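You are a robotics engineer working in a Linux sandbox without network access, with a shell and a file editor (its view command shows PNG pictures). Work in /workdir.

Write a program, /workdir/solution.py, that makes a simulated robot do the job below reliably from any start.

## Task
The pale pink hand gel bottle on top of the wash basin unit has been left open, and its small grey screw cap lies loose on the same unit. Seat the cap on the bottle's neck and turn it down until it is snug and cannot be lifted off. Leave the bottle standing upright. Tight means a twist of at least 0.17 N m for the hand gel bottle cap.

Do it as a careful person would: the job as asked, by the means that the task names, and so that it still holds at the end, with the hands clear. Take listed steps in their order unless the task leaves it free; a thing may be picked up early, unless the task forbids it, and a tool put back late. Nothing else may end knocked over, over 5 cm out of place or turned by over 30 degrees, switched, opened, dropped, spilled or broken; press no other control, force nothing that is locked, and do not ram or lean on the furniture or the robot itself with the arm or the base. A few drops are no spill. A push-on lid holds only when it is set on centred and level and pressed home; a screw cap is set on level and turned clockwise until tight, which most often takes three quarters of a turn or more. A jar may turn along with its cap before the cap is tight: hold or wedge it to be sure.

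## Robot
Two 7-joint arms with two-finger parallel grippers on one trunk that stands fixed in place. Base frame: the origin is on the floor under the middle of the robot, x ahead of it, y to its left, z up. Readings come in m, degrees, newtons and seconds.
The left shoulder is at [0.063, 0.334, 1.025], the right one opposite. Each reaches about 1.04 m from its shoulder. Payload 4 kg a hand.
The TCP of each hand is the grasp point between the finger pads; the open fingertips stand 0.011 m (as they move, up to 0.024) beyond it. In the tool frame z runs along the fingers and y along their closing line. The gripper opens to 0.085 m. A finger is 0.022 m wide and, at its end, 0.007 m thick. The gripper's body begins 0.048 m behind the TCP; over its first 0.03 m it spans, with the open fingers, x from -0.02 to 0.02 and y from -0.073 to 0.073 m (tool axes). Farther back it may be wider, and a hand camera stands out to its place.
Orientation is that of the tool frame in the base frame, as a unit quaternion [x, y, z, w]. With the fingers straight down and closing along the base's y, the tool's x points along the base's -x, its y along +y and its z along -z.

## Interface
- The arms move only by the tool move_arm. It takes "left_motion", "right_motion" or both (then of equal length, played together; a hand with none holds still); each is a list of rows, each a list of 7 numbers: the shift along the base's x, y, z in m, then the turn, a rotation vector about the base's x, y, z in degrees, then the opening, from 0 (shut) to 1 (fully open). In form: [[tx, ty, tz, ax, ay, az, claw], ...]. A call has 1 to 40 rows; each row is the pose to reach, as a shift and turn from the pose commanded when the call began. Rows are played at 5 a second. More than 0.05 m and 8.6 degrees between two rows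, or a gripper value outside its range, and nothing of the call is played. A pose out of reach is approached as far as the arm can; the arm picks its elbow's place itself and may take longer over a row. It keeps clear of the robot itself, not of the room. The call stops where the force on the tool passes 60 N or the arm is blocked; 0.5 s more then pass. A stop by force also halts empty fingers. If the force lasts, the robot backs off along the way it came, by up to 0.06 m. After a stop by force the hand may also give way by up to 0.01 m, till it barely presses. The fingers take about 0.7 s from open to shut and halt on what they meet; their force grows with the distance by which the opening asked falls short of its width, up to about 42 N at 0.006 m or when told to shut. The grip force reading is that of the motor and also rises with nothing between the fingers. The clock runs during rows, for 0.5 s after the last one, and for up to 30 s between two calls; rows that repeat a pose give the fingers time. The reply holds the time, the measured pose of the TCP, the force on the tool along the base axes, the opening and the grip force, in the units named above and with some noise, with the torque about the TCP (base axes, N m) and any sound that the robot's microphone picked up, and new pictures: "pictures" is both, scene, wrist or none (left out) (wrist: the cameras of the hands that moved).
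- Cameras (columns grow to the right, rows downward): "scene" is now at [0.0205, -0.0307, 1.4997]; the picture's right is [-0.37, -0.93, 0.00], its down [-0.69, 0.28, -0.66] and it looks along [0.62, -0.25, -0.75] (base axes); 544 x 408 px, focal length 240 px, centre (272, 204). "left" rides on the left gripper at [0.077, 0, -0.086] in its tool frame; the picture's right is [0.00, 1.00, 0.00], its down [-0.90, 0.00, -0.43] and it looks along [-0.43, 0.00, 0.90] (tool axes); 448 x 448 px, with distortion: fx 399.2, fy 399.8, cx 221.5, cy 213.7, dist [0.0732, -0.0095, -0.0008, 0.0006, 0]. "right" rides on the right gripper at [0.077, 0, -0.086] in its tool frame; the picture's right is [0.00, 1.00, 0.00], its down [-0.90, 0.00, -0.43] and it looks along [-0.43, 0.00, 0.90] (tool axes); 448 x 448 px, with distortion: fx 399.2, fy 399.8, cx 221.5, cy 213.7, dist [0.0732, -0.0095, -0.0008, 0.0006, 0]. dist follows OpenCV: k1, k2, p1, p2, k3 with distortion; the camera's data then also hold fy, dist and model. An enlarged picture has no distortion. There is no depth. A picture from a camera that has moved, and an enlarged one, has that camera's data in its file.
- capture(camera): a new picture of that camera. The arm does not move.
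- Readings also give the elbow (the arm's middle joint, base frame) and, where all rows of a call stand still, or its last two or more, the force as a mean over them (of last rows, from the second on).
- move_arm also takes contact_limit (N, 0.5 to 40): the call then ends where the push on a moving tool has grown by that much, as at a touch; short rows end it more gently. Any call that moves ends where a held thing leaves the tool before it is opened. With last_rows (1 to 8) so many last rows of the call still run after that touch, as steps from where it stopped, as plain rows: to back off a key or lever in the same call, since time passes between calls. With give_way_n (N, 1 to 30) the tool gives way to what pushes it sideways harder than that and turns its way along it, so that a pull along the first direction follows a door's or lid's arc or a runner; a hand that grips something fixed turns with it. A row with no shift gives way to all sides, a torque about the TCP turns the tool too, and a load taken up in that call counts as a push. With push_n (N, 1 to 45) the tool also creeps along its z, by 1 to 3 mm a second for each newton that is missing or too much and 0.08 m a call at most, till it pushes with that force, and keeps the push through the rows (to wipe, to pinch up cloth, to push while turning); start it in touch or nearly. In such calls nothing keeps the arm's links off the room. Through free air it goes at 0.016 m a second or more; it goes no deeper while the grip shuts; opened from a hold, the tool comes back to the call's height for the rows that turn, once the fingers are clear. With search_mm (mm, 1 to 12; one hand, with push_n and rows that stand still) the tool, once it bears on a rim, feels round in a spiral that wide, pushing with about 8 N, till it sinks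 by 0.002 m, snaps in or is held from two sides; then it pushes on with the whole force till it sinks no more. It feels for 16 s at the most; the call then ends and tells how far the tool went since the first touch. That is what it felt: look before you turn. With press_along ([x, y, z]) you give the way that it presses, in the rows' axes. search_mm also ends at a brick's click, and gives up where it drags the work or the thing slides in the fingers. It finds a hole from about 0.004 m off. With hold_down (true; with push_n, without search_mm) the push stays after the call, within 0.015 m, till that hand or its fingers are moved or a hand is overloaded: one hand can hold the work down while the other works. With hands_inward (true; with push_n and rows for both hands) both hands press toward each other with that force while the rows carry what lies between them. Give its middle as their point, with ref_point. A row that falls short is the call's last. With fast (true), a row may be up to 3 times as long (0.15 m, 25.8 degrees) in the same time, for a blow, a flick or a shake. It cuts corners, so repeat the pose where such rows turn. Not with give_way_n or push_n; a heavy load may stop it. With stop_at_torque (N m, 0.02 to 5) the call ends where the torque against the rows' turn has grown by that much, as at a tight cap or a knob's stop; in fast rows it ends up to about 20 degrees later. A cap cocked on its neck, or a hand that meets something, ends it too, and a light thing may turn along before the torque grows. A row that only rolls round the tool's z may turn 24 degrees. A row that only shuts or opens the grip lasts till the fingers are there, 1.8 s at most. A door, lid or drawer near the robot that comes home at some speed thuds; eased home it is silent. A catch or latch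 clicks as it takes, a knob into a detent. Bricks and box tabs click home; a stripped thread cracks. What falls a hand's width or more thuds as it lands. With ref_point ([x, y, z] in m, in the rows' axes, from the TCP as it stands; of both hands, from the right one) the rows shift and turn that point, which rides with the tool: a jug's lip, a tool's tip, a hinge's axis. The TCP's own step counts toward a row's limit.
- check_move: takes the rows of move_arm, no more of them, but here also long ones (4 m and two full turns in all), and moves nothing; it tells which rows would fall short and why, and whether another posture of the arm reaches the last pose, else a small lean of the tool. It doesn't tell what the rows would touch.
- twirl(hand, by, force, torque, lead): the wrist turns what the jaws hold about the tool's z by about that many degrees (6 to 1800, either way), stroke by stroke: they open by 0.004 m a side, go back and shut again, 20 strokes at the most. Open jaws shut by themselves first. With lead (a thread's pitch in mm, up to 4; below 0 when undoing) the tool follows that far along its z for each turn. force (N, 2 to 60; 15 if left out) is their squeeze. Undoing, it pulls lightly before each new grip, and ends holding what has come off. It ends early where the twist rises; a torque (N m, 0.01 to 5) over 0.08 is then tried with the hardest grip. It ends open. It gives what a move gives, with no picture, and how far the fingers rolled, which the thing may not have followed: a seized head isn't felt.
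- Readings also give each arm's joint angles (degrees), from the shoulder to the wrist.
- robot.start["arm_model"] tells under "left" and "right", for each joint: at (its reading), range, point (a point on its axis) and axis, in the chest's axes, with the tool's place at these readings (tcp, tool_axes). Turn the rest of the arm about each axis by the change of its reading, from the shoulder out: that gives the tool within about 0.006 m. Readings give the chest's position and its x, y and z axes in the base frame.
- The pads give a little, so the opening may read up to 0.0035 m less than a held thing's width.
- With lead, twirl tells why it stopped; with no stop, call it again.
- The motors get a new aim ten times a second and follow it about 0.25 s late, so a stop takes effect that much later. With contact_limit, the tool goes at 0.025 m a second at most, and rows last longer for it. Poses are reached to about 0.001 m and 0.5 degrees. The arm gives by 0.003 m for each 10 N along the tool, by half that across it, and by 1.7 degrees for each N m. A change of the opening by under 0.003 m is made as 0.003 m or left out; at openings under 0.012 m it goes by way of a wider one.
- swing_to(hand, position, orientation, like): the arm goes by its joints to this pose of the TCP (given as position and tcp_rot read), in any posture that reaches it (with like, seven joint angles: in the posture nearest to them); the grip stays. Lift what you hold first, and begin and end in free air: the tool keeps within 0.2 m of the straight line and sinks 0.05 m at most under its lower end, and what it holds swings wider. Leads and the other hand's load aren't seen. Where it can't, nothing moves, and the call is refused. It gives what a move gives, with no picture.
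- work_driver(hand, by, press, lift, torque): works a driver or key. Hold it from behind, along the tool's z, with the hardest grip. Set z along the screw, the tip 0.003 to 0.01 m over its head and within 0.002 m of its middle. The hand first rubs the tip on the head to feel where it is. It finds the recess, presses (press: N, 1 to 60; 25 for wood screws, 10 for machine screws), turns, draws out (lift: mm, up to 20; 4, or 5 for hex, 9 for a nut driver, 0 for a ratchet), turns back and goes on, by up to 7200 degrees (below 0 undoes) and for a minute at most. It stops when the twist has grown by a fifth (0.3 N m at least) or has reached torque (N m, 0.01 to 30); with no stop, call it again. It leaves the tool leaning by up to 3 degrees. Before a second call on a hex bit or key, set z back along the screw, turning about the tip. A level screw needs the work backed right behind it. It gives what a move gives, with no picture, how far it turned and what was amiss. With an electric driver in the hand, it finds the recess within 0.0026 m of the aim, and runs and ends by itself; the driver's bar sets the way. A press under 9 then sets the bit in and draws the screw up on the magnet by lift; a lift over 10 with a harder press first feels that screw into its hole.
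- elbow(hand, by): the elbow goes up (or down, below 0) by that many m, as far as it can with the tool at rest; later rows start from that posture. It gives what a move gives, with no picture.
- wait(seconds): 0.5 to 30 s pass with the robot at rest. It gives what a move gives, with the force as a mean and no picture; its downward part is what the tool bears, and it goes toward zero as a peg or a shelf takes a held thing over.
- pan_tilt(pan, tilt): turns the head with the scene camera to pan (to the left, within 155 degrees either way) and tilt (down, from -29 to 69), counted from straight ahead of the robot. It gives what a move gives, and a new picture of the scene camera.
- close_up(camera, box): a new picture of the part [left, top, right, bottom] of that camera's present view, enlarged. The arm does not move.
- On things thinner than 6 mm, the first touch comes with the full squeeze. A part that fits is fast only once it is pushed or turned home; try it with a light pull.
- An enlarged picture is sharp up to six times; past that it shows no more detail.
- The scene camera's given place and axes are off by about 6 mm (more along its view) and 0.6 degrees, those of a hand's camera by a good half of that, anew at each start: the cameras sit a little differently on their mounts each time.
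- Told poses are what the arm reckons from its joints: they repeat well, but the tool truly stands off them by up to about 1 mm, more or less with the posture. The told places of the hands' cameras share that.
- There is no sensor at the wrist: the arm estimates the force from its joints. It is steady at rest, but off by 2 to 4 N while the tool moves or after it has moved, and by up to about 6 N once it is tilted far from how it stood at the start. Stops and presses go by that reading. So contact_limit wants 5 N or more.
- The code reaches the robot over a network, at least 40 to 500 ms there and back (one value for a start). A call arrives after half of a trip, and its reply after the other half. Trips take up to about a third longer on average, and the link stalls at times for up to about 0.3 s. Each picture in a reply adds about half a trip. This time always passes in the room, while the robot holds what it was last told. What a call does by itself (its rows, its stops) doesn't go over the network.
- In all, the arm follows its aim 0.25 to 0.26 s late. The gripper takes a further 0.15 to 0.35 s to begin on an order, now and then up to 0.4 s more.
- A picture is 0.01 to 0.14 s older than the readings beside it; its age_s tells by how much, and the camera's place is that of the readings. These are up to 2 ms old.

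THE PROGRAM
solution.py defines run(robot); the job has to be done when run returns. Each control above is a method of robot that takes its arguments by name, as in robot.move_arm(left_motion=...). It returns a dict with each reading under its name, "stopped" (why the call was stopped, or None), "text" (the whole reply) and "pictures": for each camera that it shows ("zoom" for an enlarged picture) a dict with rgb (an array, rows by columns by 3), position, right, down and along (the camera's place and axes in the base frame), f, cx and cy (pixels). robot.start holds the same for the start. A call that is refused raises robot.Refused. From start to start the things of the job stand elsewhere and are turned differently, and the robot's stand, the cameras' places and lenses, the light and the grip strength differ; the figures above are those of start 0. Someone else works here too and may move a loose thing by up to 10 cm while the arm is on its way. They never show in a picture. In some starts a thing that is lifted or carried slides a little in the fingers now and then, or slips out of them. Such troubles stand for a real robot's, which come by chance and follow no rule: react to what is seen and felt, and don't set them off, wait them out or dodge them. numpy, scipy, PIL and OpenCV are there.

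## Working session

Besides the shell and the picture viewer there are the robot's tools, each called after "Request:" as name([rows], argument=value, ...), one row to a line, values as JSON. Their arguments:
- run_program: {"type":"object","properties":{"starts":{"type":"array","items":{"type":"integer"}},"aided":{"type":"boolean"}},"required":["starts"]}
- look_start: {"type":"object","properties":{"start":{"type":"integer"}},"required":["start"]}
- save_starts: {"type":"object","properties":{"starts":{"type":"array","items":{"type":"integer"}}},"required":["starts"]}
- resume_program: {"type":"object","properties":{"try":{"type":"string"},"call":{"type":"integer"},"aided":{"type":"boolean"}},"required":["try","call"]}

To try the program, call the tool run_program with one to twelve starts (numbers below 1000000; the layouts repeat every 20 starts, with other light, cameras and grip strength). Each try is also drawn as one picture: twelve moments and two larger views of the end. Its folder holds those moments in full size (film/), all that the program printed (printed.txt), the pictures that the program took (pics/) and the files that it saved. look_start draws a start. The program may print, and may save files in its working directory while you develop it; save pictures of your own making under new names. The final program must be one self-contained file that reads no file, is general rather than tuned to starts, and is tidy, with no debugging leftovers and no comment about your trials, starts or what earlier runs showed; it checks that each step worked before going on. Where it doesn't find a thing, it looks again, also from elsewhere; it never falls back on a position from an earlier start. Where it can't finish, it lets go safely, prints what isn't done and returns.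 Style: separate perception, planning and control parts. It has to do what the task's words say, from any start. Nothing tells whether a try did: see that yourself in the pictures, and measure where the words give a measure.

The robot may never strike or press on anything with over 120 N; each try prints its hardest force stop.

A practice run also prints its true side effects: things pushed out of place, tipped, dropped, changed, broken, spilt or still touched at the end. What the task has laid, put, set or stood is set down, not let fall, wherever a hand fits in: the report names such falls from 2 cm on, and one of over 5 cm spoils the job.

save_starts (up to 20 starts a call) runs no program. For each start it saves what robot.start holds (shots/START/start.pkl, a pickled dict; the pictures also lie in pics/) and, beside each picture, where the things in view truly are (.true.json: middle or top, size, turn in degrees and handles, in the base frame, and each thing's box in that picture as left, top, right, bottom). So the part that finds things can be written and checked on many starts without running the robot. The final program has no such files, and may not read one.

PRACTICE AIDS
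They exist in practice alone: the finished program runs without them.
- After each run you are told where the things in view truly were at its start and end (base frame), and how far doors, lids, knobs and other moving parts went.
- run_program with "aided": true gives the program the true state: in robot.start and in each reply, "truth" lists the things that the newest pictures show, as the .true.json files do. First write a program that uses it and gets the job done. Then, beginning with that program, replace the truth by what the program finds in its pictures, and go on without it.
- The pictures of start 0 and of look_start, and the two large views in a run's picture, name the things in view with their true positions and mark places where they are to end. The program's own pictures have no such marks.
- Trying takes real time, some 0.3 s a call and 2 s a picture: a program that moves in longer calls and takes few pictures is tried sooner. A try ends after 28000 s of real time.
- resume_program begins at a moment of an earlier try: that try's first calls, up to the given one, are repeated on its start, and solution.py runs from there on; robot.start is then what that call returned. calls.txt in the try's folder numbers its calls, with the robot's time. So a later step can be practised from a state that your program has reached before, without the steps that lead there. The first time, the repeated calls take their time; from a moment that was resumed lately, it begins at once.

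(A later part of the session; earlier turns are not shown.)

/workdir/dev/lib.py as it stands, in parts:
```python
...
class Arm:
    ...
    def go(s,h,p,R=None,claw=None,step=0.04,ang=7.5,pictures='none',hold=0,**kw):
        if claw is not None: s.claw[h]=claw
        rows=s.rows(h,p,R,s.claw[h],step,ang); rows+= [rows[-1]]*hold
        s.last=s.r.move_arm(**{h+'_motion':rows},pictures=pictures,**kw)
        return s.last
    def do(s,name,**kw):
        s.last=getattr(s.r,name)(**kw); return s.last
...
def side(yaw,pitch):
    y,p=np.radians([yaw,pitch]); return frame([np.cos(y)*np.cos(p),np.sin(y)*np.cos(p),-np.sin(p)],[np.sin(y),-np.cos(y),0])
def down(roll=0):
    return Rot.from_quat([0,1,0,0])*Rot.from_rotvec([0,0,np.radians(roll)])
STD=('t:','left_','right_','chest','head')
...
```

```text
truly, at the end (base frame, m): hand gel bottle middle [0.632, 0.048, 0.895], turned -171.0 degrees; hand gel bottle cap middle [0.571, 0.061, 0.843], turned -94.0 degrees; night oil bottle cap middle [0.865, 0.041, 0.936], turned -80.0 degrees; night oil bottle middle [0.865, 0.041, 0.884], turned -80.0 degrees; hot basin tap middle [0.8, -0.175, 0.945], turned to 0.0 degrees (shut 0.0, open 150.0); yellow toothbrush button middle [0.915, -0.018, 0.95], slid to -0.0 (shut 0.0, open 0.003); nail brush middle [0.875, -0.049, 0.841], turned -100.0 degrees; electric toothbrush middle [0.93, -0.024, 0.96], turned -110.0 degrees; cleansing water bottle middle [0.95, 0.056, 0.92], turned -80.0 degrees; toothbrush beaker middle [0.915, -0.119, 0.881], turned -90.0 degrees; toothpaste tube middle [0.931, -0.131, 0.924], turned -90.0 degrees; mop middle [0.839, 0.277, 0.792], turned 179.0 degrees
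truly, parts that move: hot basin tap turns from 0 (shut) to 150 (open) degrees: 0 at the start, 0 to 0 on the way, 0 at the end; yellow toothbrush button slides from 0 (shut) to 3 (open) mm: -0 at the start, -0 to -0 on the way, -0 at the end
 -0.9, -21.3] | b [0.632, 0.049, 0.894] y-170.0 t0 |  
pre2     t 35.7 l[0.5719, 0.049, 0.8947] F[-0.5, -2.9, -1.4] Tz0.67 w0.0852 g0.1 | cap [0.6, 0.047, 1.018] y180.0 t0 rel[-0.7, -0.9, -21.3] | b [0.632, 0.049, 0.894] y-170.0 t0 |  
around   t 37.4 l[0.6322, 0.0495, 0.895] F[0.0, -3.0, -0.6] Tz0.68 w0.0852 g0.0 | cap [0.6, 0.047, 1.018] y180.0 t0 rel[-0.7, -0.8, -21.3] | b [0.632, 0.049, 0.894] y-170.0 t0 |  
hold     t 39.4 l[0.632, 0.049, 0.8953] F[-0.8, -2.5, -0.8] Tz0.6 w0.0556 g12.8 | cap [0.6, 0.047, 1.018] y180.0 t0 rel[-0.6, -0.8, -21.2] | b [0.632, 0.048, 0.895] y-170.0 t1 |  
high     t 40.2 r[0.6014, 0.0475, 1.0393] F[1.8, 0.3, -1.2] Tz0.25 w0.0304 g24.0 | cap [0.601, 0.047, 1.018] y180.0 t0 rel[-0.4, -0.5, -21.3] | b [0.632, 0.048, 0.895] y-170.0 t1 |  ['right hand out of reach, approached as far as the arm can: row 1 (row 1: joint 4 at its end (1 is at the shoulder); short by 0.007 m and 0.0 degrees)']
hover    t 43.6 r[0.6255, 0.0467, 1.0011] F[1.1, -0.7, -0.8] Tz0.17 w0.0304 g23.8 | cap [0.625, 0.046, 0.98] y180.0 t1 rel[-0.5, -0.7, -21.1] | b [0.632, 0.048, 0.895] y-170.0 t0 |  ['right hand out of reach, approached as far as the arm can: row 6 (row 6: joint 4 at its end (1 is at the shoulder); short by 0.01 m and 0.0 degrees)']
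down     t 46.3 r[0.6254, 0.0471, 0.9901] F[1.3, -1.4, -0.2] Tz0.11 w0.0304 g24.0 | cap [0.625, 0.047, 0.969] y180.0 t1 rel[-0.4, -0.1, -21.1] | b [0.632, 0.048, 0.895] y-170.0 t0 | stopped in row 9 (right hand): the force on the tool changed by as much as was asked; the  
search   t 63.5 r[0.6246, 0.0472, 0.9899] F[0.4, -1.3, 6.7] Tz0.18 w0.0304 g23.6 | cap [0.625, 0.047, 0.969] y179.0 t1 rel[0.4, -0.2, -20.9] | b [0.632, 0.048, 0.895] y-170.0 t0 |  ['the right tool went since the first touch: [-0.0005, 0.0002, -0.0002]']
twirl    t 89.2 r[0.627, 0.0486, 0.9868] F[0.3, -0.3, -0.5] Tz0.14 w0.0 g18.3 | cap [0.594, 0.054, 0.924] y-63.0 t59 rel | b [0.632, 0.048, 0.895] y-170.0 t0 | the grip shut on nothing ['fingers rolled: 300.0', 'strokes: 2']
up       t 90.7 r[0.626, 0.0478, 0.9967] F[1.2, -1.3, -1.6] Tz0.06 w0.06 g0.1 | cap [0.594, 0.054, 0.924] y-63.0 t59 rel | b [0.632, 0.048, 0.895] y-170.0 t0 |  ['right hand out of reach, approached as far as the arm can: row 1 (row 1: joint 4 at its end (1 is at the shoulder); short by 0.005 m and 0.0 degrees)']
end      t 93.8 l[0.5121, 0.0479, 0.9102] F[0.6, -2.4, -1.3] Tz0.5 w0.0848 g0.1 | cap [0.571, 0.059, 0.843] y-94.0 t90 rel | b [0.632, 0.048, 0.895] y-171.0 t0 |

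start 11: the program ran to its end; ended at 90 s after 34 calls; force stops 0; side effects: none; picture: runs/006_start11/film.png
truly, at the start (base frame, m): hand gel bottle middle [0.624, -0.048, 0.894], turned -58.0 degrees; hand gel bottle cap middle [0.52, -0.055, 0.836], turned -180.0 degrees; hot basin tap middle [0.8, -0.275, 0.945], turned to 0.0 degrees (shut 0.0, open 150.0); washing machine start button middle [0.414, 0.358, 0.76], slid to -0.0 (shut 0.0, open 0.002)
truly, at the end (base frame, m): hand gel bottle middle [0.623, -0.049, 0.895], turned -70.0 degrees; hand gel bottle cap middle [0.623, -0.049, 0.957], turned -101.0 degrees; night oil bottle cap middle [0.865, -0.058, 0.936], turned -80.0 degrees; night oil bottle middle [0.865, -0.058, 0.884], turned -80.0 degrees; hot basin tap middle [0.8, -0.275, 0.945], turned to 0.0 degrees (shut 0.0, open 150.0); yellow toothbrush button middle [0.915, -0.118, 0.95], slid to -0.0 (shut 0.0, open 0.003); nail brush middle [0.875, -0.149, 0.841], turned -100.0 degrees; electric toothbrush middle [0.93, -0.123, 0.96], turned -110.0 degrees; cleansing water bottle middle [0.95, -0.044, 0.92], turned -80.0 degrees; toothbrush beaker middle [0.915, -0.218, 0.881], turned -90.0 degrees; toothpaste tube middle [0.931, -0.23, 0.924], turned -90.0 degrees; mop middle [0.839, 0.177, 0.792], turned 179.0 degrees
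truly, parts that move: hot basin tap turns from 0 (shut) to 150 (open) degrees: 0 at the start, 0 to 0 on the way, 0 at the end; washing machine start button slides from 0 (shut) to 2 (open) mm: -0 at the start, -0 to -0 on the way, -0 at the end; yellow toothbrush button slides from 0 (shut) to 3 (open) mm: -0 at the start, -0 to -0 on the way, -0 at the end
 y-180.0 t0 rel[-0.5, -0.2, -24.2] | b [0.624, -0.048, 0.894] y-58.0 t0 |  
over     t 35.6 r[0.6232, -0.0476, 1.0392] F[-1.6, 0.6, 0.2] Tz0.03 w0.0304 g37.8 | cap [0.623, -0.048, 1.015] y-180.0 t0 rel[-0.2, -0.4, -24.2] | b [0.624, -0.048, 0.894] y-58.0 t0 |  
pre      t 37.4 l[0.5246, -0.0481, 0.9099] F[1.5, -0.5, 0.0] Tz0.03 w0.0853 g0.0 | cap [0.623, -0.048, 1.016] y-180.0 t0 rel[-0.2, 0.1, -23.8] | b [0.624, -0.048, 0.894] y-58.0 t0 |  
pre2     t 38.5 l[0.5638, -0.0476, 0.8954] F[2.4, -0.3, 0.3] Tz0.07 w0.0853 g0.1 | cap [0.623, -0.048, 1.016] y-180.0 t0 rel[-0.2, 0.0, -23.9] | b [0.624, -0.048, 0.894] y-58.0 t0 |  
around   t 40.3 l[0.6243, -0.048, 0.8949] F[1.7, -0.9, -0.6] Tz0.1 w0.0853 g0.1 | cap [0.623, -0.048, 1.016] y180.0 t0 rel[-0.3, 0.0, -23.8] | b [0.624, -0.048, 0.894] y-58.0 t0 |  
hold     t 42.2 l[0.6232, -0.048, 0.8951] F[1.7, -0.5, -0.8] Tz0.03 w0.0556 g17.8 | cap [0.623, -0.048, 1.016] y-180.0 t0 rel[-0.3, 0.0, -23.7] | b [0.624, -0.048, 0.895] y-58.0 t0 |  
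high     t 43.0 r[0.6243, -0.0475, 1.0386] F[0.4, -0.8, 0.6] Tz0.12 w0.0304 g37.8 | cap [0.624, -0.047, 1.015] y-180.0 t0 rel[-0.3, 0.5, -23.6] | b [0.624, -0.048, 0.895] y-58.0 t0 |  
hover    t 44.7 r[0.6243, -0.0489, 0.997] F[-0.6, 0.1, 0.4] Tz0.05 w0.0304 g38.3 | cap [0.624, -0.049, 0.973] y180.0 t0 rel[-0.3, -0.1, -24.0] | b [0.624, -0.048, 0.895] y-58.0 t0 |  
down     t 47.9 r[0.6242, -0.0488, 0.9834] F[-1.5, -1.0, -0.6] Tz0.0 w0.0304 g37.8 | cap [0.624, -0.049, 0.96] y-180.0 t0 rel[-0.2, -0.2, -23.4] | b [0.624, -0.049, 0.895] y-59.0 t0 | stopped in row 9 (right hand): the force on the tool changed by as much as was asked; the  
search   t 65.0 r[0.6243, -0.0485, 0.9834] F[-1.0, -3.1, 8.1] Tz0.2 w0.0304 g37.6 | cap [0.624, -0.048, 0.96] y179.0 t0 rel[-0.3, 0.5, -23.4] | b [0.624, -0.049, 0.895] y-59.0 t0 |  ['the right tool went since the first touch: [0.0002, 0.0002, 0.0]']
twirl    t 85.4 r[0.6238, -0.049, 0.9808] F[-0.4, 0.3, -0.2] Tz0.19 w0.0451 g0.0 | cap [0.623, -0.049, 0.957] y-101.0 t0 rel[-0.8, 0.0, -23.8] | b [0.623, -0.049, 0.895] y-70.0 t0 | the twist at the wrist rose to the torque asked for ['fingers rolled: 272.0', 'strokes: 3']
up       t 87.0 r[0.6234, -0.0494, 1.0404] F[-1.5, -1.1, -0.9] Tz0.1 w0.0592 g0.1 | cap [0.623, -0.049, 0.957] y-101.0 t0 rel | b [0.623, -0.049, 0.895] y-70.0 t0 |  
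end      t 90.4 l[0.5034, -0.047, 0.9101] F[3.2, -1.5, -0.1] Tz0.03 w0.0853 g0.1 | cap [0.623, -0.049, 0.957] y-101.0 t0 rel | b [0.623, -0.049, 0.895] y-70.0 t0 |

start 19: the program ran to its end; ended at 101 s after 34 calls; force stops 0; side effects: sanitiser/cap tipped; sanitiser/cap is still touched; picture: runs/006_start19/film.png
truly, at the start (base frame, m): hand gel bottle middle [0.717, 0.051, 0.894], turned 105.0 degrees; hand gel bottle cap middle [0.57, 0.045, 0.836], turned 180.0 degrees; washing machine start button middle [0.464, 0.458, 0.76], slid to -0.0 (shut 0.0, open 0.002)
truly, at the end (base frame, m): hand gel bottle middle [0.717, 0.051, 0.895], turned 105.0 degrees; hand gel bottle cap middle [0.474, 0.053, 1.001], turned -126.0 degrees; night oil bottle cap middle [0.915, 0.041, 0.936], turned -80.0 degrees; night oil bottle middle [0.915, 0.041, 0.884], turned -80.0 degrees; nail brush middle [0.925, -0.049, 0.841], turned -100.0 degrees; yellow toothbrush button middle [0.965, -0.018, 0.95], slid to -0.0 (shut 0.0, open 0.003); electric toothbrush middle [0.98, -0.024, 0.96], turned -110.0 degrees; mop middle [0.889, 0.277, 0.792], turned 179.0 degrees; cleansing water bottle middle [1.0, 0.056, 0.92], turned -80.0 degrees; toothbrush beaker middle [0.965, -0.119, 0.881], turned -90.0 degrees; toothpaste tube middle [0.981, -0.131, 0.924], turned -90.0 degrees; basin plug middle [0.665, -0.352, 0.73], turned 180.0 degrees
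truly, parts that move: washing machine start button slides from 0 (shut) to 2 (open) mm: -0 at the start, -0 to -0 on the way, -0 at the end; hot basin tap turns from 0 (shut) to 150 (open) degrees: 0 at the start, 0 to 0 on the way, 0 at the end; yellow toothbrush button slides from 0 (shut) to 3 (open) mm: -0 at the start, -0 to -0 on the way, -0 at the end
-0.11 w0.0851 g0.0 | cap [0.601, 0.047, 1.015] y180.0 t0 rel[-0.1, 0.9, -24.9] | b [0.717, 0.051, 0.894] y105.0 t0 |  
around   t 50.6 l[0.7165, 0.0505, 0.8955] F[-1.7, 1.4, 3.7] Tz-0.48 w0.0851 g0.1 | cap [0.601, 0.047, 1.015] y180.0 t0 rel[-0.1, 0.9, -24.9] | b [0.717, 0.051, 0.894] y105.0 t0 |  
hold     t 53.2 l[0.7162, 0.0508, 0.8958] F[-1.4, 1.3, 3.9] Tz-0.47 w0.0551 g21.7 | cap [0.601, 0.047, 1.015] y180.0 t0 rel[-0.1, 0.9, -24.7] | b [0.717, 0.051, 0.895] y105.0 t0 |  
high     t 54.6 r[0.6021, 0.0463, 1.0395] F[-1.4, 0.0, -1.1] Tz-0.03 w0.0303 g41.8 | cap [0.602, 0.047, 1.015] y180.0 t0 rel[-0.1, 0.7, -24.5] | b [0.717, 0.051, 0.895] y105.0 t0 |  ['right hand out of reach, approached as far as the arm can: row 1 (row 1: joint 4 at its end (1 is at the shoulder); short by 0.009 m and 0.0 degrees)']
hover    t 56.1 r[0.6029, 0.0454, 1.0396] F[-0.1, 0.5, -0.9] Tz-0.16 w0.0303 g42.2 | cap [0.603, 0.047, 1.015] y180.0 t0 rel[0.1, 1.6, -24.6] | b [0.717, 0.051, 0.895] y105.0 t0 |  ['right hand out of reach, approached as far as the arm can: row 1 (row 1: joint 4 at its end (1 is at the shoulder); short by 0.008 m and 0.0 degrees)']
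down     t 59.7 r[0.6022, 0.0455, 1.0276] F[-0.4, 0.3, 0.5] Tz-0.18 w0.0303 g41.6 | cap [0.602, 0.047, 1.003] y180.0 t0 rel[-0.2, 1.5, -24.6] | b [0.717, 0.051, 0.895] y105.0 t0 | stopped in row 9 (right hand): the force on the tool changed by as much as was asked; the  
search   t 65.4 r[0.5946, 0.0452, 1.0154] F[-0.8, 0.7, 0.4] Tz-0.08 w0.0303 g42.0 | cap [0.595, 0.046, 0.991] y-180.0 t1 rel[0.4, 0.8, -24.4] | b [0.718, 0.05, 0.895] y105.0 t0 | stopped in row 5 (right hand): it sank and bears again, or is held from two sides; the com ['the right tool went since the first touch: [-0.0076, -0.0006, -0.0115]']
twirl    t 93.2 r[0.585, 0.0522, 1.0257] F[-0.7, 1.1, -0.1] Tz-0.36 w0.0037 g37.5 | cap [0.595, 0.06, 0.988] y-144.0 t49 rel[10.0, 7.8, -37.7] | b [0.718, 0.05, 0.895] y105.0 t0 | the grip shut on nothing ['fingers rolled: 310.0', 'strokes: 2']
up       t 96.1 r[0.584, 0.0512, 1.069] F[-1.0, 1.4, -2.1] Tz-0.37 w0.0599 g0.0 | cap [0.593, 0.053, 0.984] y-126.0 t35 rel | b [0.717, 0.051, 0.895] y105.0 t1 |  ['right hand out of reach, approached as far as the arm can: row 4 (row 4: joint 4, 6 at its end (1 is at the shoulder); short by 0.016 m and 0.0 degrees)']
end      t100.7 l[0.5965, 0.0509, 0.9101] F[-0.9, 0.6, 3.8] Tz-0.39 w0.0851 g0.1 | cap [0.474, 0.053, 1.001] y-126.0 t39 rel | b [0.717, 0.051, 0.895] y105.0 t0 |
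```

```bash
cd /workdir; cat > dev/sumlog.py <<'E'
import sys,re,glob
for d in sys.argv[1:]:
    out=[]; prev=None
    for l in open(d+'/printed.txt'):
        m=re.search(r'^(\w+) +t *([\d.]+).*cap (\[.*?\]) y(\S+) t(\S+) rel(\[.*?\])? *\| b (\[.*?\])',l)
        if not m: continue
        tag,t,c,y,tl,rel,b=m.groups()
        if tag in('start','survey2','near'): out.append(f'{tag}:{c}{b}') if (c,b)!=prev else 0; prev=(c,b)
        if tag=='touch': out.append('touchz='+re.search(r'r\[\S+ \S+ (\S+)\]',l).group(1))
        if tag in('grip','lift','over','hold','hover','down') and rel: out.append(f'{tag[0]}{eval(rel)[0]:.0f},{eval(rel)[2]:.0f}/{tl}')
    print(d[5:],' '.join(out))
E
python3 dev/sumlog.py runs/006_*; ls runs/006_start1; grep -h -A1 '^park' runs/006_start{1,19}/printed.txt | cut -c1-150; grep -h '^ready\|^swing' runs/006_start{1,19}/printed.txt | cut -c1-80
```

```text
006_start1 start:[0.52, 0.045, 0.836][0.669, 0.052, 0.894] touchz=0.8583 g-0,-24/0 l0,-25/1 l-0,-25/0 l0,-25/0 l0,-24/0 l0,-24/1 o1,-25/0 h1,-24/0 h0,-25/1 d1,-24/1
006_start10 start:[0.52, 0.045, 0.836][0.632, 0.049, 0.894] touchz=0.8577 g-1,-24/0 l-1,-24/1 l-1,-24/0 l-0,-24/0 l-1,-23/0 l-0,-24/0 o-1,-21/0 h-1,-21/0 h-0,-21/1 d-0,-21/1
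006_start11 start:[0.52, -0.055, 0.836][0.624, -0.048, 0.894] touchz=0.8577 g-0,-24/0 l0,-24/0 l-0,-24/0 l0,-24/0 l-0,-24/0 l-0,-24/0 o-0,-24/0 h-0,-24/0 h-0,-24/0 d-0,-23/0
006_start19 start:[0.57, 0.045, 0.836][0.717, 0.051, 0.894] touchz=0.8582 g-0,-25/0 l0,-25/0 l0,-24/0 l0,-25/0 l0,-25/0 l0,-24/0 o1,-25/0 h-0,-25/0 h0,-25/0 d-0,-25/0
006_start2 start:[0.57, -0.005, 0.836][0.722, 0.008, 0.894] touchz=0.8577 g-1,-23/0 l-0,-24/0 l0,-21/0 l-0,-21/0 l-0,-20/0 l-0,-21/0 o0,-21/0 h-0,-21/0 h-0,-21/0 d-0,-21/0
006_start3 start:[0.52, 0.045, 0.836][0.605, 0.058, 0.894] touchz=0.8577 g-0,-24/0 l-0,-24/0 l0,-24/0 l-1,-24/1 l-0,-24/0 l-0,-24/0 o0,-24/0 h0,-24/0 h0,-24/0 d-0,-24/0
006_start4 start:[0.57, -0.005, 0.836][0.671, 0.001, 0.894] touchz=0.8576 g-0,-24/0 l0,-24/1 l-1,-24/0 l0,-24/1 l0,-20/0 l-0,-20/0 o0,-20/1 h-1,-21/0 h0,-21/1 d-0,-21/1
006_start5 start:[0.52, -0.005, 0.836][0.638, 0.002, 0.894] touchz=0.8576 g0,-24/0 l0,-24/0 l0,-24/0 l0,-24/0 l-0,-24/0 l0,-24/0 o-0,-24/0 h-0,-24/0 h-0,-24/0 d0,-24/0
006_start6 start:[0.57, -0.005, 0.836][0.671, 0.002, 0.894] touchz=0.8575 g-0,-24/0 l0,-24/0 l0,-24/1 l0,-24/0 l-0,-23/0 l0,-24/0 o-0,-24/0 h0,-24/0 h-0,-24/0 d0,-20/0
006_start7 start:[0.52, -0.005, 0.836][0.638, 0.003, 0.894] touchz=0.858 g0,-24/0 l0,-24/0 l0,-25/1 l0,-24/0 l0,-24/0 l0,-24/0 o-0,-24/0 h0,-24/0 h-0,-24/0 d-0,-24/0
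006_start8 start:[0.52, 0.045, 0.836][0.667, 0.053, 0.894] touchz=0.8572 g-0,-24/0 l0,-24/0 l-0,-24/0 l-0,-24/0 l-0,-24/0 l-0,-24/0 o-1,-24/0 h-0,-24/0 h-0,-24/0 d-1,-24/0
006_start9 start:[0.57, -0.005, 0.836][0.666, 0.006, 0.894] touchz=0.8578 g-0,-24/0 l0,-24/0 l-0,-24/0 l-0,-24/0 l0,-24/0 l-0,-25/0 o-0,-24/0 h-0,-24/0 h0,-24/1 d0,-24/1
calls.txt
data.pkl
film
film.png
pics
printed.txt
solution.py
park     t 12.5 l[0.3796, 0.0995, 0.9702] F[1.6, -1.2, 0.1] Tz0.11 w0.0853 g0.0 | cap [0.52, 0.045, 0.836] y180.0 t0 rel | b [0.669, 0.052, 0.894] y15
[86.3, 44.1, 0.1, 137.8, -95.7, -81.9, -2.1] [0.0838, 0.0379, 1.327]
--
park     t 17.8 l[0.3802, 0.0996, 0.9702] F[-0.6, 1.4, 1.7] Tz-0.49 w0.0851 g0.0 | cap [0.57, 0.045, 0.836] y180.0 t0 rel | b [0.717, 0.051, 0.894] y1
[86.3, 43.9, 0.3, 137.6, -95.8, -81.5, -2.1] [0.0839, 0.0391, 1.328]
ready    t  2.7 l[0.3604, 0.0997, 1.1799] F[-1.3, 0.7, -0.1] Tz0.04 w0.0853 g0.0
swing    t 10.7 l[0.4999, 0.0004, 1.1] F[-0.1, -1.1, 0.8] Tz-0.13 w0.0853 g0.1 |
ready    t  7.3 l[0.3602, 0.1006, 1.1795] F[-1.2, 0.8, 1.4] Tz0.08 w0.0851 g0.0 
swing    t 15.7 l[0.4999, -0.0, 1.1001] F[-0.4, -0.1, 2.3] Tz-0.3 w0.0851 g0.0 |
```

```bash
cd /workdir; cat > dev/dm.py <<'E'
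import sys,pickle,cv2,numpy as np
# dm.py out cols H tag:cam,tag:cam dirs...
out,cols,H=sys.argv[1],int(sys.argv[2]),int(sys.argv[3]); want=[w.split(':') for w in sys.argv[4].split(',')]; ims=[]
for d in sys.argv[5:]:
    D=pickle.load(open(d+'/data.pkl','rb'))
    for tag,cam in want:
        for e in [e for e in D if e['tag']==tag and e['cam']==cam][-1:]:
            im=e['pic']['rgb'][:,:,::-1]; im=cv2.resize(im,(im.shape[1]*H//im.shape[0],H),interpolation=cv2.INTER_AREA)
            cv2.putText(im,d.split('/')[-1]+' '+tag,(3,H-5),0,0.4,(0,0,255),1); ims.append(im)
W=max(i.shape[1] for i in ims); ims=[np.pad(i,((0,0),(0,W-i.shape[1]),(0,0))) for i in ims]
while len(ims)%cols: ims.append(np.zeros_like(ims[0]))
cv2.imwrite(out,np.vstack([np.hstack(ims[i:i+cols]) for i in range(0,len(ims),cols)]))
E
python3 dev/dm.py dev/m.png 5 330 survey:right,hover:right,hover:left,seated:left,free:left runs/006_start{3,5,7,11}
```

```text
(no output)
```

View /workdir/dev/m.png

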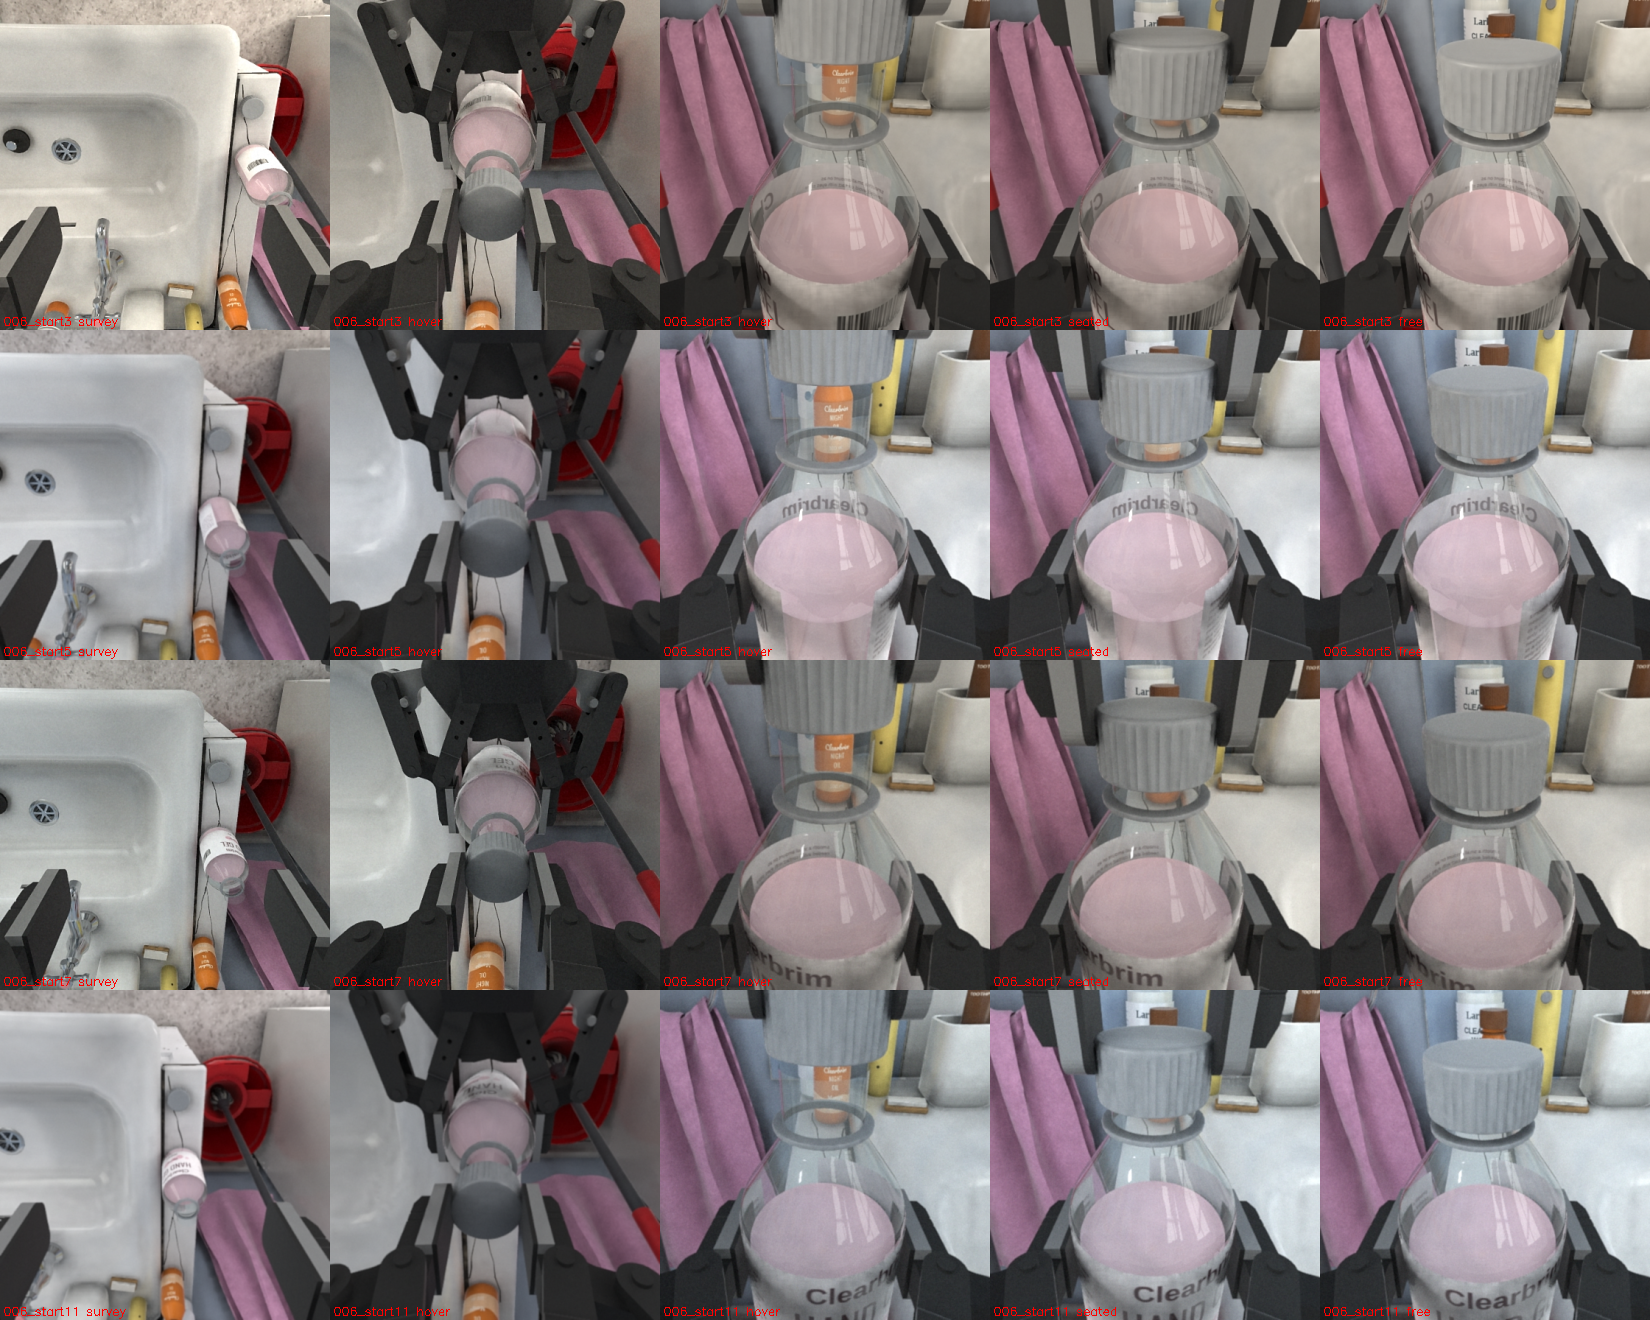

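```bash
cd /workdir; cat > dev/e6.py <<'E'
def run(robot):
    a=Arm(robot); DATA=[]; S={}; LOG=open('log.txt','w')
    def upd(r):
        if r.get('truth'):
            for t in r['truth']:
                if 'hand gel' in t['name']: S['cap' if 'cap' in t['name'] else 'bottle']=t
    def keep(tag,r):
        upd(r)
        for cam,p in r['pictures'].items():
            DATA.append(dict(tag=tag,cam=cam,pic=p,truth=dict(S),state={k:v for k,v in a.last.items() if k.startswith(('left_','right_'))}))
    def log(tag,r,h='right'):
        keep(tag,r); c=S['cap']; b=S['bottle']
        ex=[l for l in r['text'].split('\n') if not l.startswith(STD) and 'joints allow' not in l and not l.startswith('stopped')]
        rel=np.round((np.array(c['centre'])-r['right_position'])*1000,1)
        print(f"{tag:8s} t{r['t']:5.1f} {h[0]}{r[h+'_position']} F{r[h+'_contact_force']} Tz{r['right_ft_torque'][2]},{r['left_ft_torque'][2]} w{r[h+'_width']} g{r[h+'_gripper_force']} | cap {c['centre']} y{c['yaw']} t{c['tilt']} rel{rel.tolist() if abs(rel).max()<50 else ''} | b {b['centre']} y{b['yaw']} t{b['tilt']} |",(r['stopped'] or '')[:90],ex or '',file=LOG)
    C=lambda:np.array(S['cap']['centre']); B=lambda:np.array(S['bottle']['centre'])
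    def rel(h,d,claw,n=1,**kw):
        a.claw[h]=claw; kw.setdefault('pictures','none')
        return a.do('move_arm',**{h+'_motion':[[*(np.array(d,float)*k/n).tolist(),claw] for k in range(1,n+1)]},**kw)
    try:
        log('start',robot.start)
        r=a.go('right',[0.40,-0.30,1.18],down(),pictures='wrist'); log('aside',r)
        r=a.do('swing_to',hand='left',position=[0.36,0.10,1.18],orientation=down().as_quat().tolist(),like=[36,9,0,72,0,99,143]); log('ready',r,'left')
        r=a.do('swing_to',hand='left',position=[0.50,0.0,1.10],orientation=side(-22,15).as_quat().tolist(),like=[55,13,9,132,-30,-42,16]); log('swing',r,'left')
        r=a.go('left',[0.37,0.08,0.96],side(4,4),pictures='both'); log('park',r,'left')
        r=a.go('right',[0.47,-0.07,1.12],down(),pictures='wrist'); log('survey',r)
        r=a.go('right',[0.53,0.02,1.08],down(),pictures='wrist'); log('survey2',r)
        for attempt in range(3):
            c=C(); r=a.go('right',[c[0],c[1],1.0],down(),0.6,pictures='wrist'); log('above',r)
            c=C(); r=a.go('right',[c[0],c[1],c[2]+0.065],down(),pictures='wrist'); log('near',r)
            if np.linalg.norm(C()-c)>0.003: 
                a.go('right',[c[0],c[1],1.0],down()); continue
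            r=a.go('right',[c[0],c[1],c[2]+0.035],down(),0.045/0.085); 
            r=a.go('right',[c[0],c[1],c[2]+0.005],down(),step=0.003,contact_limit=6); log('touch',r)
            r=rel('right',[0,0,0.002,0,0,0],0.045/0.085)
            r=rel('right',[0]*6,0.0,2,pictures='wrist'); log('grip',r)
            for z in (0.87,0.89):
                r=a.go('right',[c[0],c[1],z],down(),step=0.02); log('lift',r)
            r=a.go('right',[c[0],c[1]-0.18,0.90],down(),step=0.02,pictures='wrist'); log('wait',r)
            if r['right_width']>0.02: break
            a.go('right',[c[0],c[1]-0.1,1.0],down(),1.0,pictures='wrist'); log('lost',a.last)
            if S['cap']['tilt']>10: return
        R=side(0,4)
        for k in range(3):
            b=B(); r=a.go('left',[b[0]-0.13,b[1],0.91],R,pictures='wrist'); log('pre',r,'left')
            b=B(); r=a.go('left',[b[0]-0.055,b[1],0.90],R,pictures='wrist'); log('pre2',r,'left')
            if np.linalg.norm(B()-b)<0.003: break
        b=B(); r=a.go('left',[b[0],b[1],0.90],R,step=0.015,pictures='wrist'); log('around',r,'left')
        r=rel('left',[0]*6,0.046/0.085,2,pictures='wrist'); log('hold',r,'left')
        dz=0.284; xw=min(b[0],0.06+np.sqrt(0.705**2-dz**2-(b[1]+0.33)**2))
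        if xw<b[0]-0.003:
            r=rel('left',[0,0,0.003,0,0,0],a.claw['left']); log('raise',r,'left')
            r=rel('left',[xw-b[0],0,0,0,0,0],a.claw['left'],n=int((b[0]-xw)/0.015)+1); log('slide',r,'left')
            r=rel('left',[0,0,-0.0035,0,0,0],a.claw['left'],2); log('set',r,'left')
        if r['right_width']<0.02: return
        off=C()-r['right_position']; w=B()
        r=a.go('right',[xw-0.03,w[1]-0.15,1.0],down(),step=0.02); log('up',r)
        r=a.go('right',np.r_[w[:2]+np.random.default_rng(int(r['t']*10)).uniform(-0.003,0.003,2),0.976]-off,down(),step=0.02,pictures='wrist'); log('high',r)
        keep('high',robot.capture(camera='left'))
        if r['right_width']<0.02: return
        off=C()-r['right_position']
        r=a.go('right',np.r_[w[:2],0.972]-off,down(),step=0.01,pictures='wrist'); log('hover',r)
        keep('hover',robot.capture(camera='left'))
        r=rel('right',[0,0,-0.018,0,0,0],0,9,contact_limit=6); log('down',r)
        keep('down',robot.capture(camera='left'))
        if S['cap']['centre'][2]>0.963:
            r=rel('right',[0]*6,0,5,push_n=8,search_mm=4); log('search',r)
            keep('seated',robot.capture(camera='left'))
        r=a.do('twirl',hand='right',by=720,lead=3.7,force=20,torque=0.25); log('twirl',r)
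        keep('tight',robot.capture(camera='left'))
        r=rel('right',[0]*6,0,3); log('regrip',r); t0=r['right_ft_torque'][2]
        for k in range(8):
            r=a.do('move_arm',right_motion=[[0,0,0,0,0,-1.5,0]]*3,pictures='none'); log('nip',r)
            if r['right_ft_torque'][2]-t0>0.4: break
        r=a.do('move_arm',right_motion=[[0,0,0,0,0,2.0,0]]*3,pictures='none'); log('ease',r)
        r=a.do('move_arm',right_motion=[[0,0,0.003,0,0,0,0]]*3,pictures='none'); log('pull',r)
        r=a.do('move_arm',right_motion=[[0,0,-0.003,0,0,0,0]]*3,pictures='none'); log('unpull',r)
        r=rel('right',[0]*6,0.6,1)
        r=rel('right',[0,0,0.015,0,0,0],0.6,2); log('up',r)
        r=rel('right',[-0.03,-0.17,0.02,0,0,0],0.6,6); log('away',r)
        keep('free',robot.capture(camera='left'))
        if xw<b[0]-0.003:
            r=rel('left',[0,0,0.003,0,0,0],a.claw['left']); log('raise',r,'left')
            r=rel('left',[b[0]-xw,0,0,0,0,0],a.claw['left'],n=int((b[0]-xw)/0.015)+1); log('slide',r,'left')
            r=rel('left',[0,0,-0.003,0,0,0],a.claw['left'],2); log('set',r,'left')
        r=rel('left',[0]*6,1.0,1)
        r=a.go('left',[b[0]-0.12,b[1],0.91],R,1.0,step=0.02,pictures='wrist'); log('end',r,'left')
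    finally:
        LOG.close(); pickle.dump(DATA,open('data.pkl','wb'))
E
cat dev/lib.py dev/e6.py > solution.py
```

```text
(no output)
```

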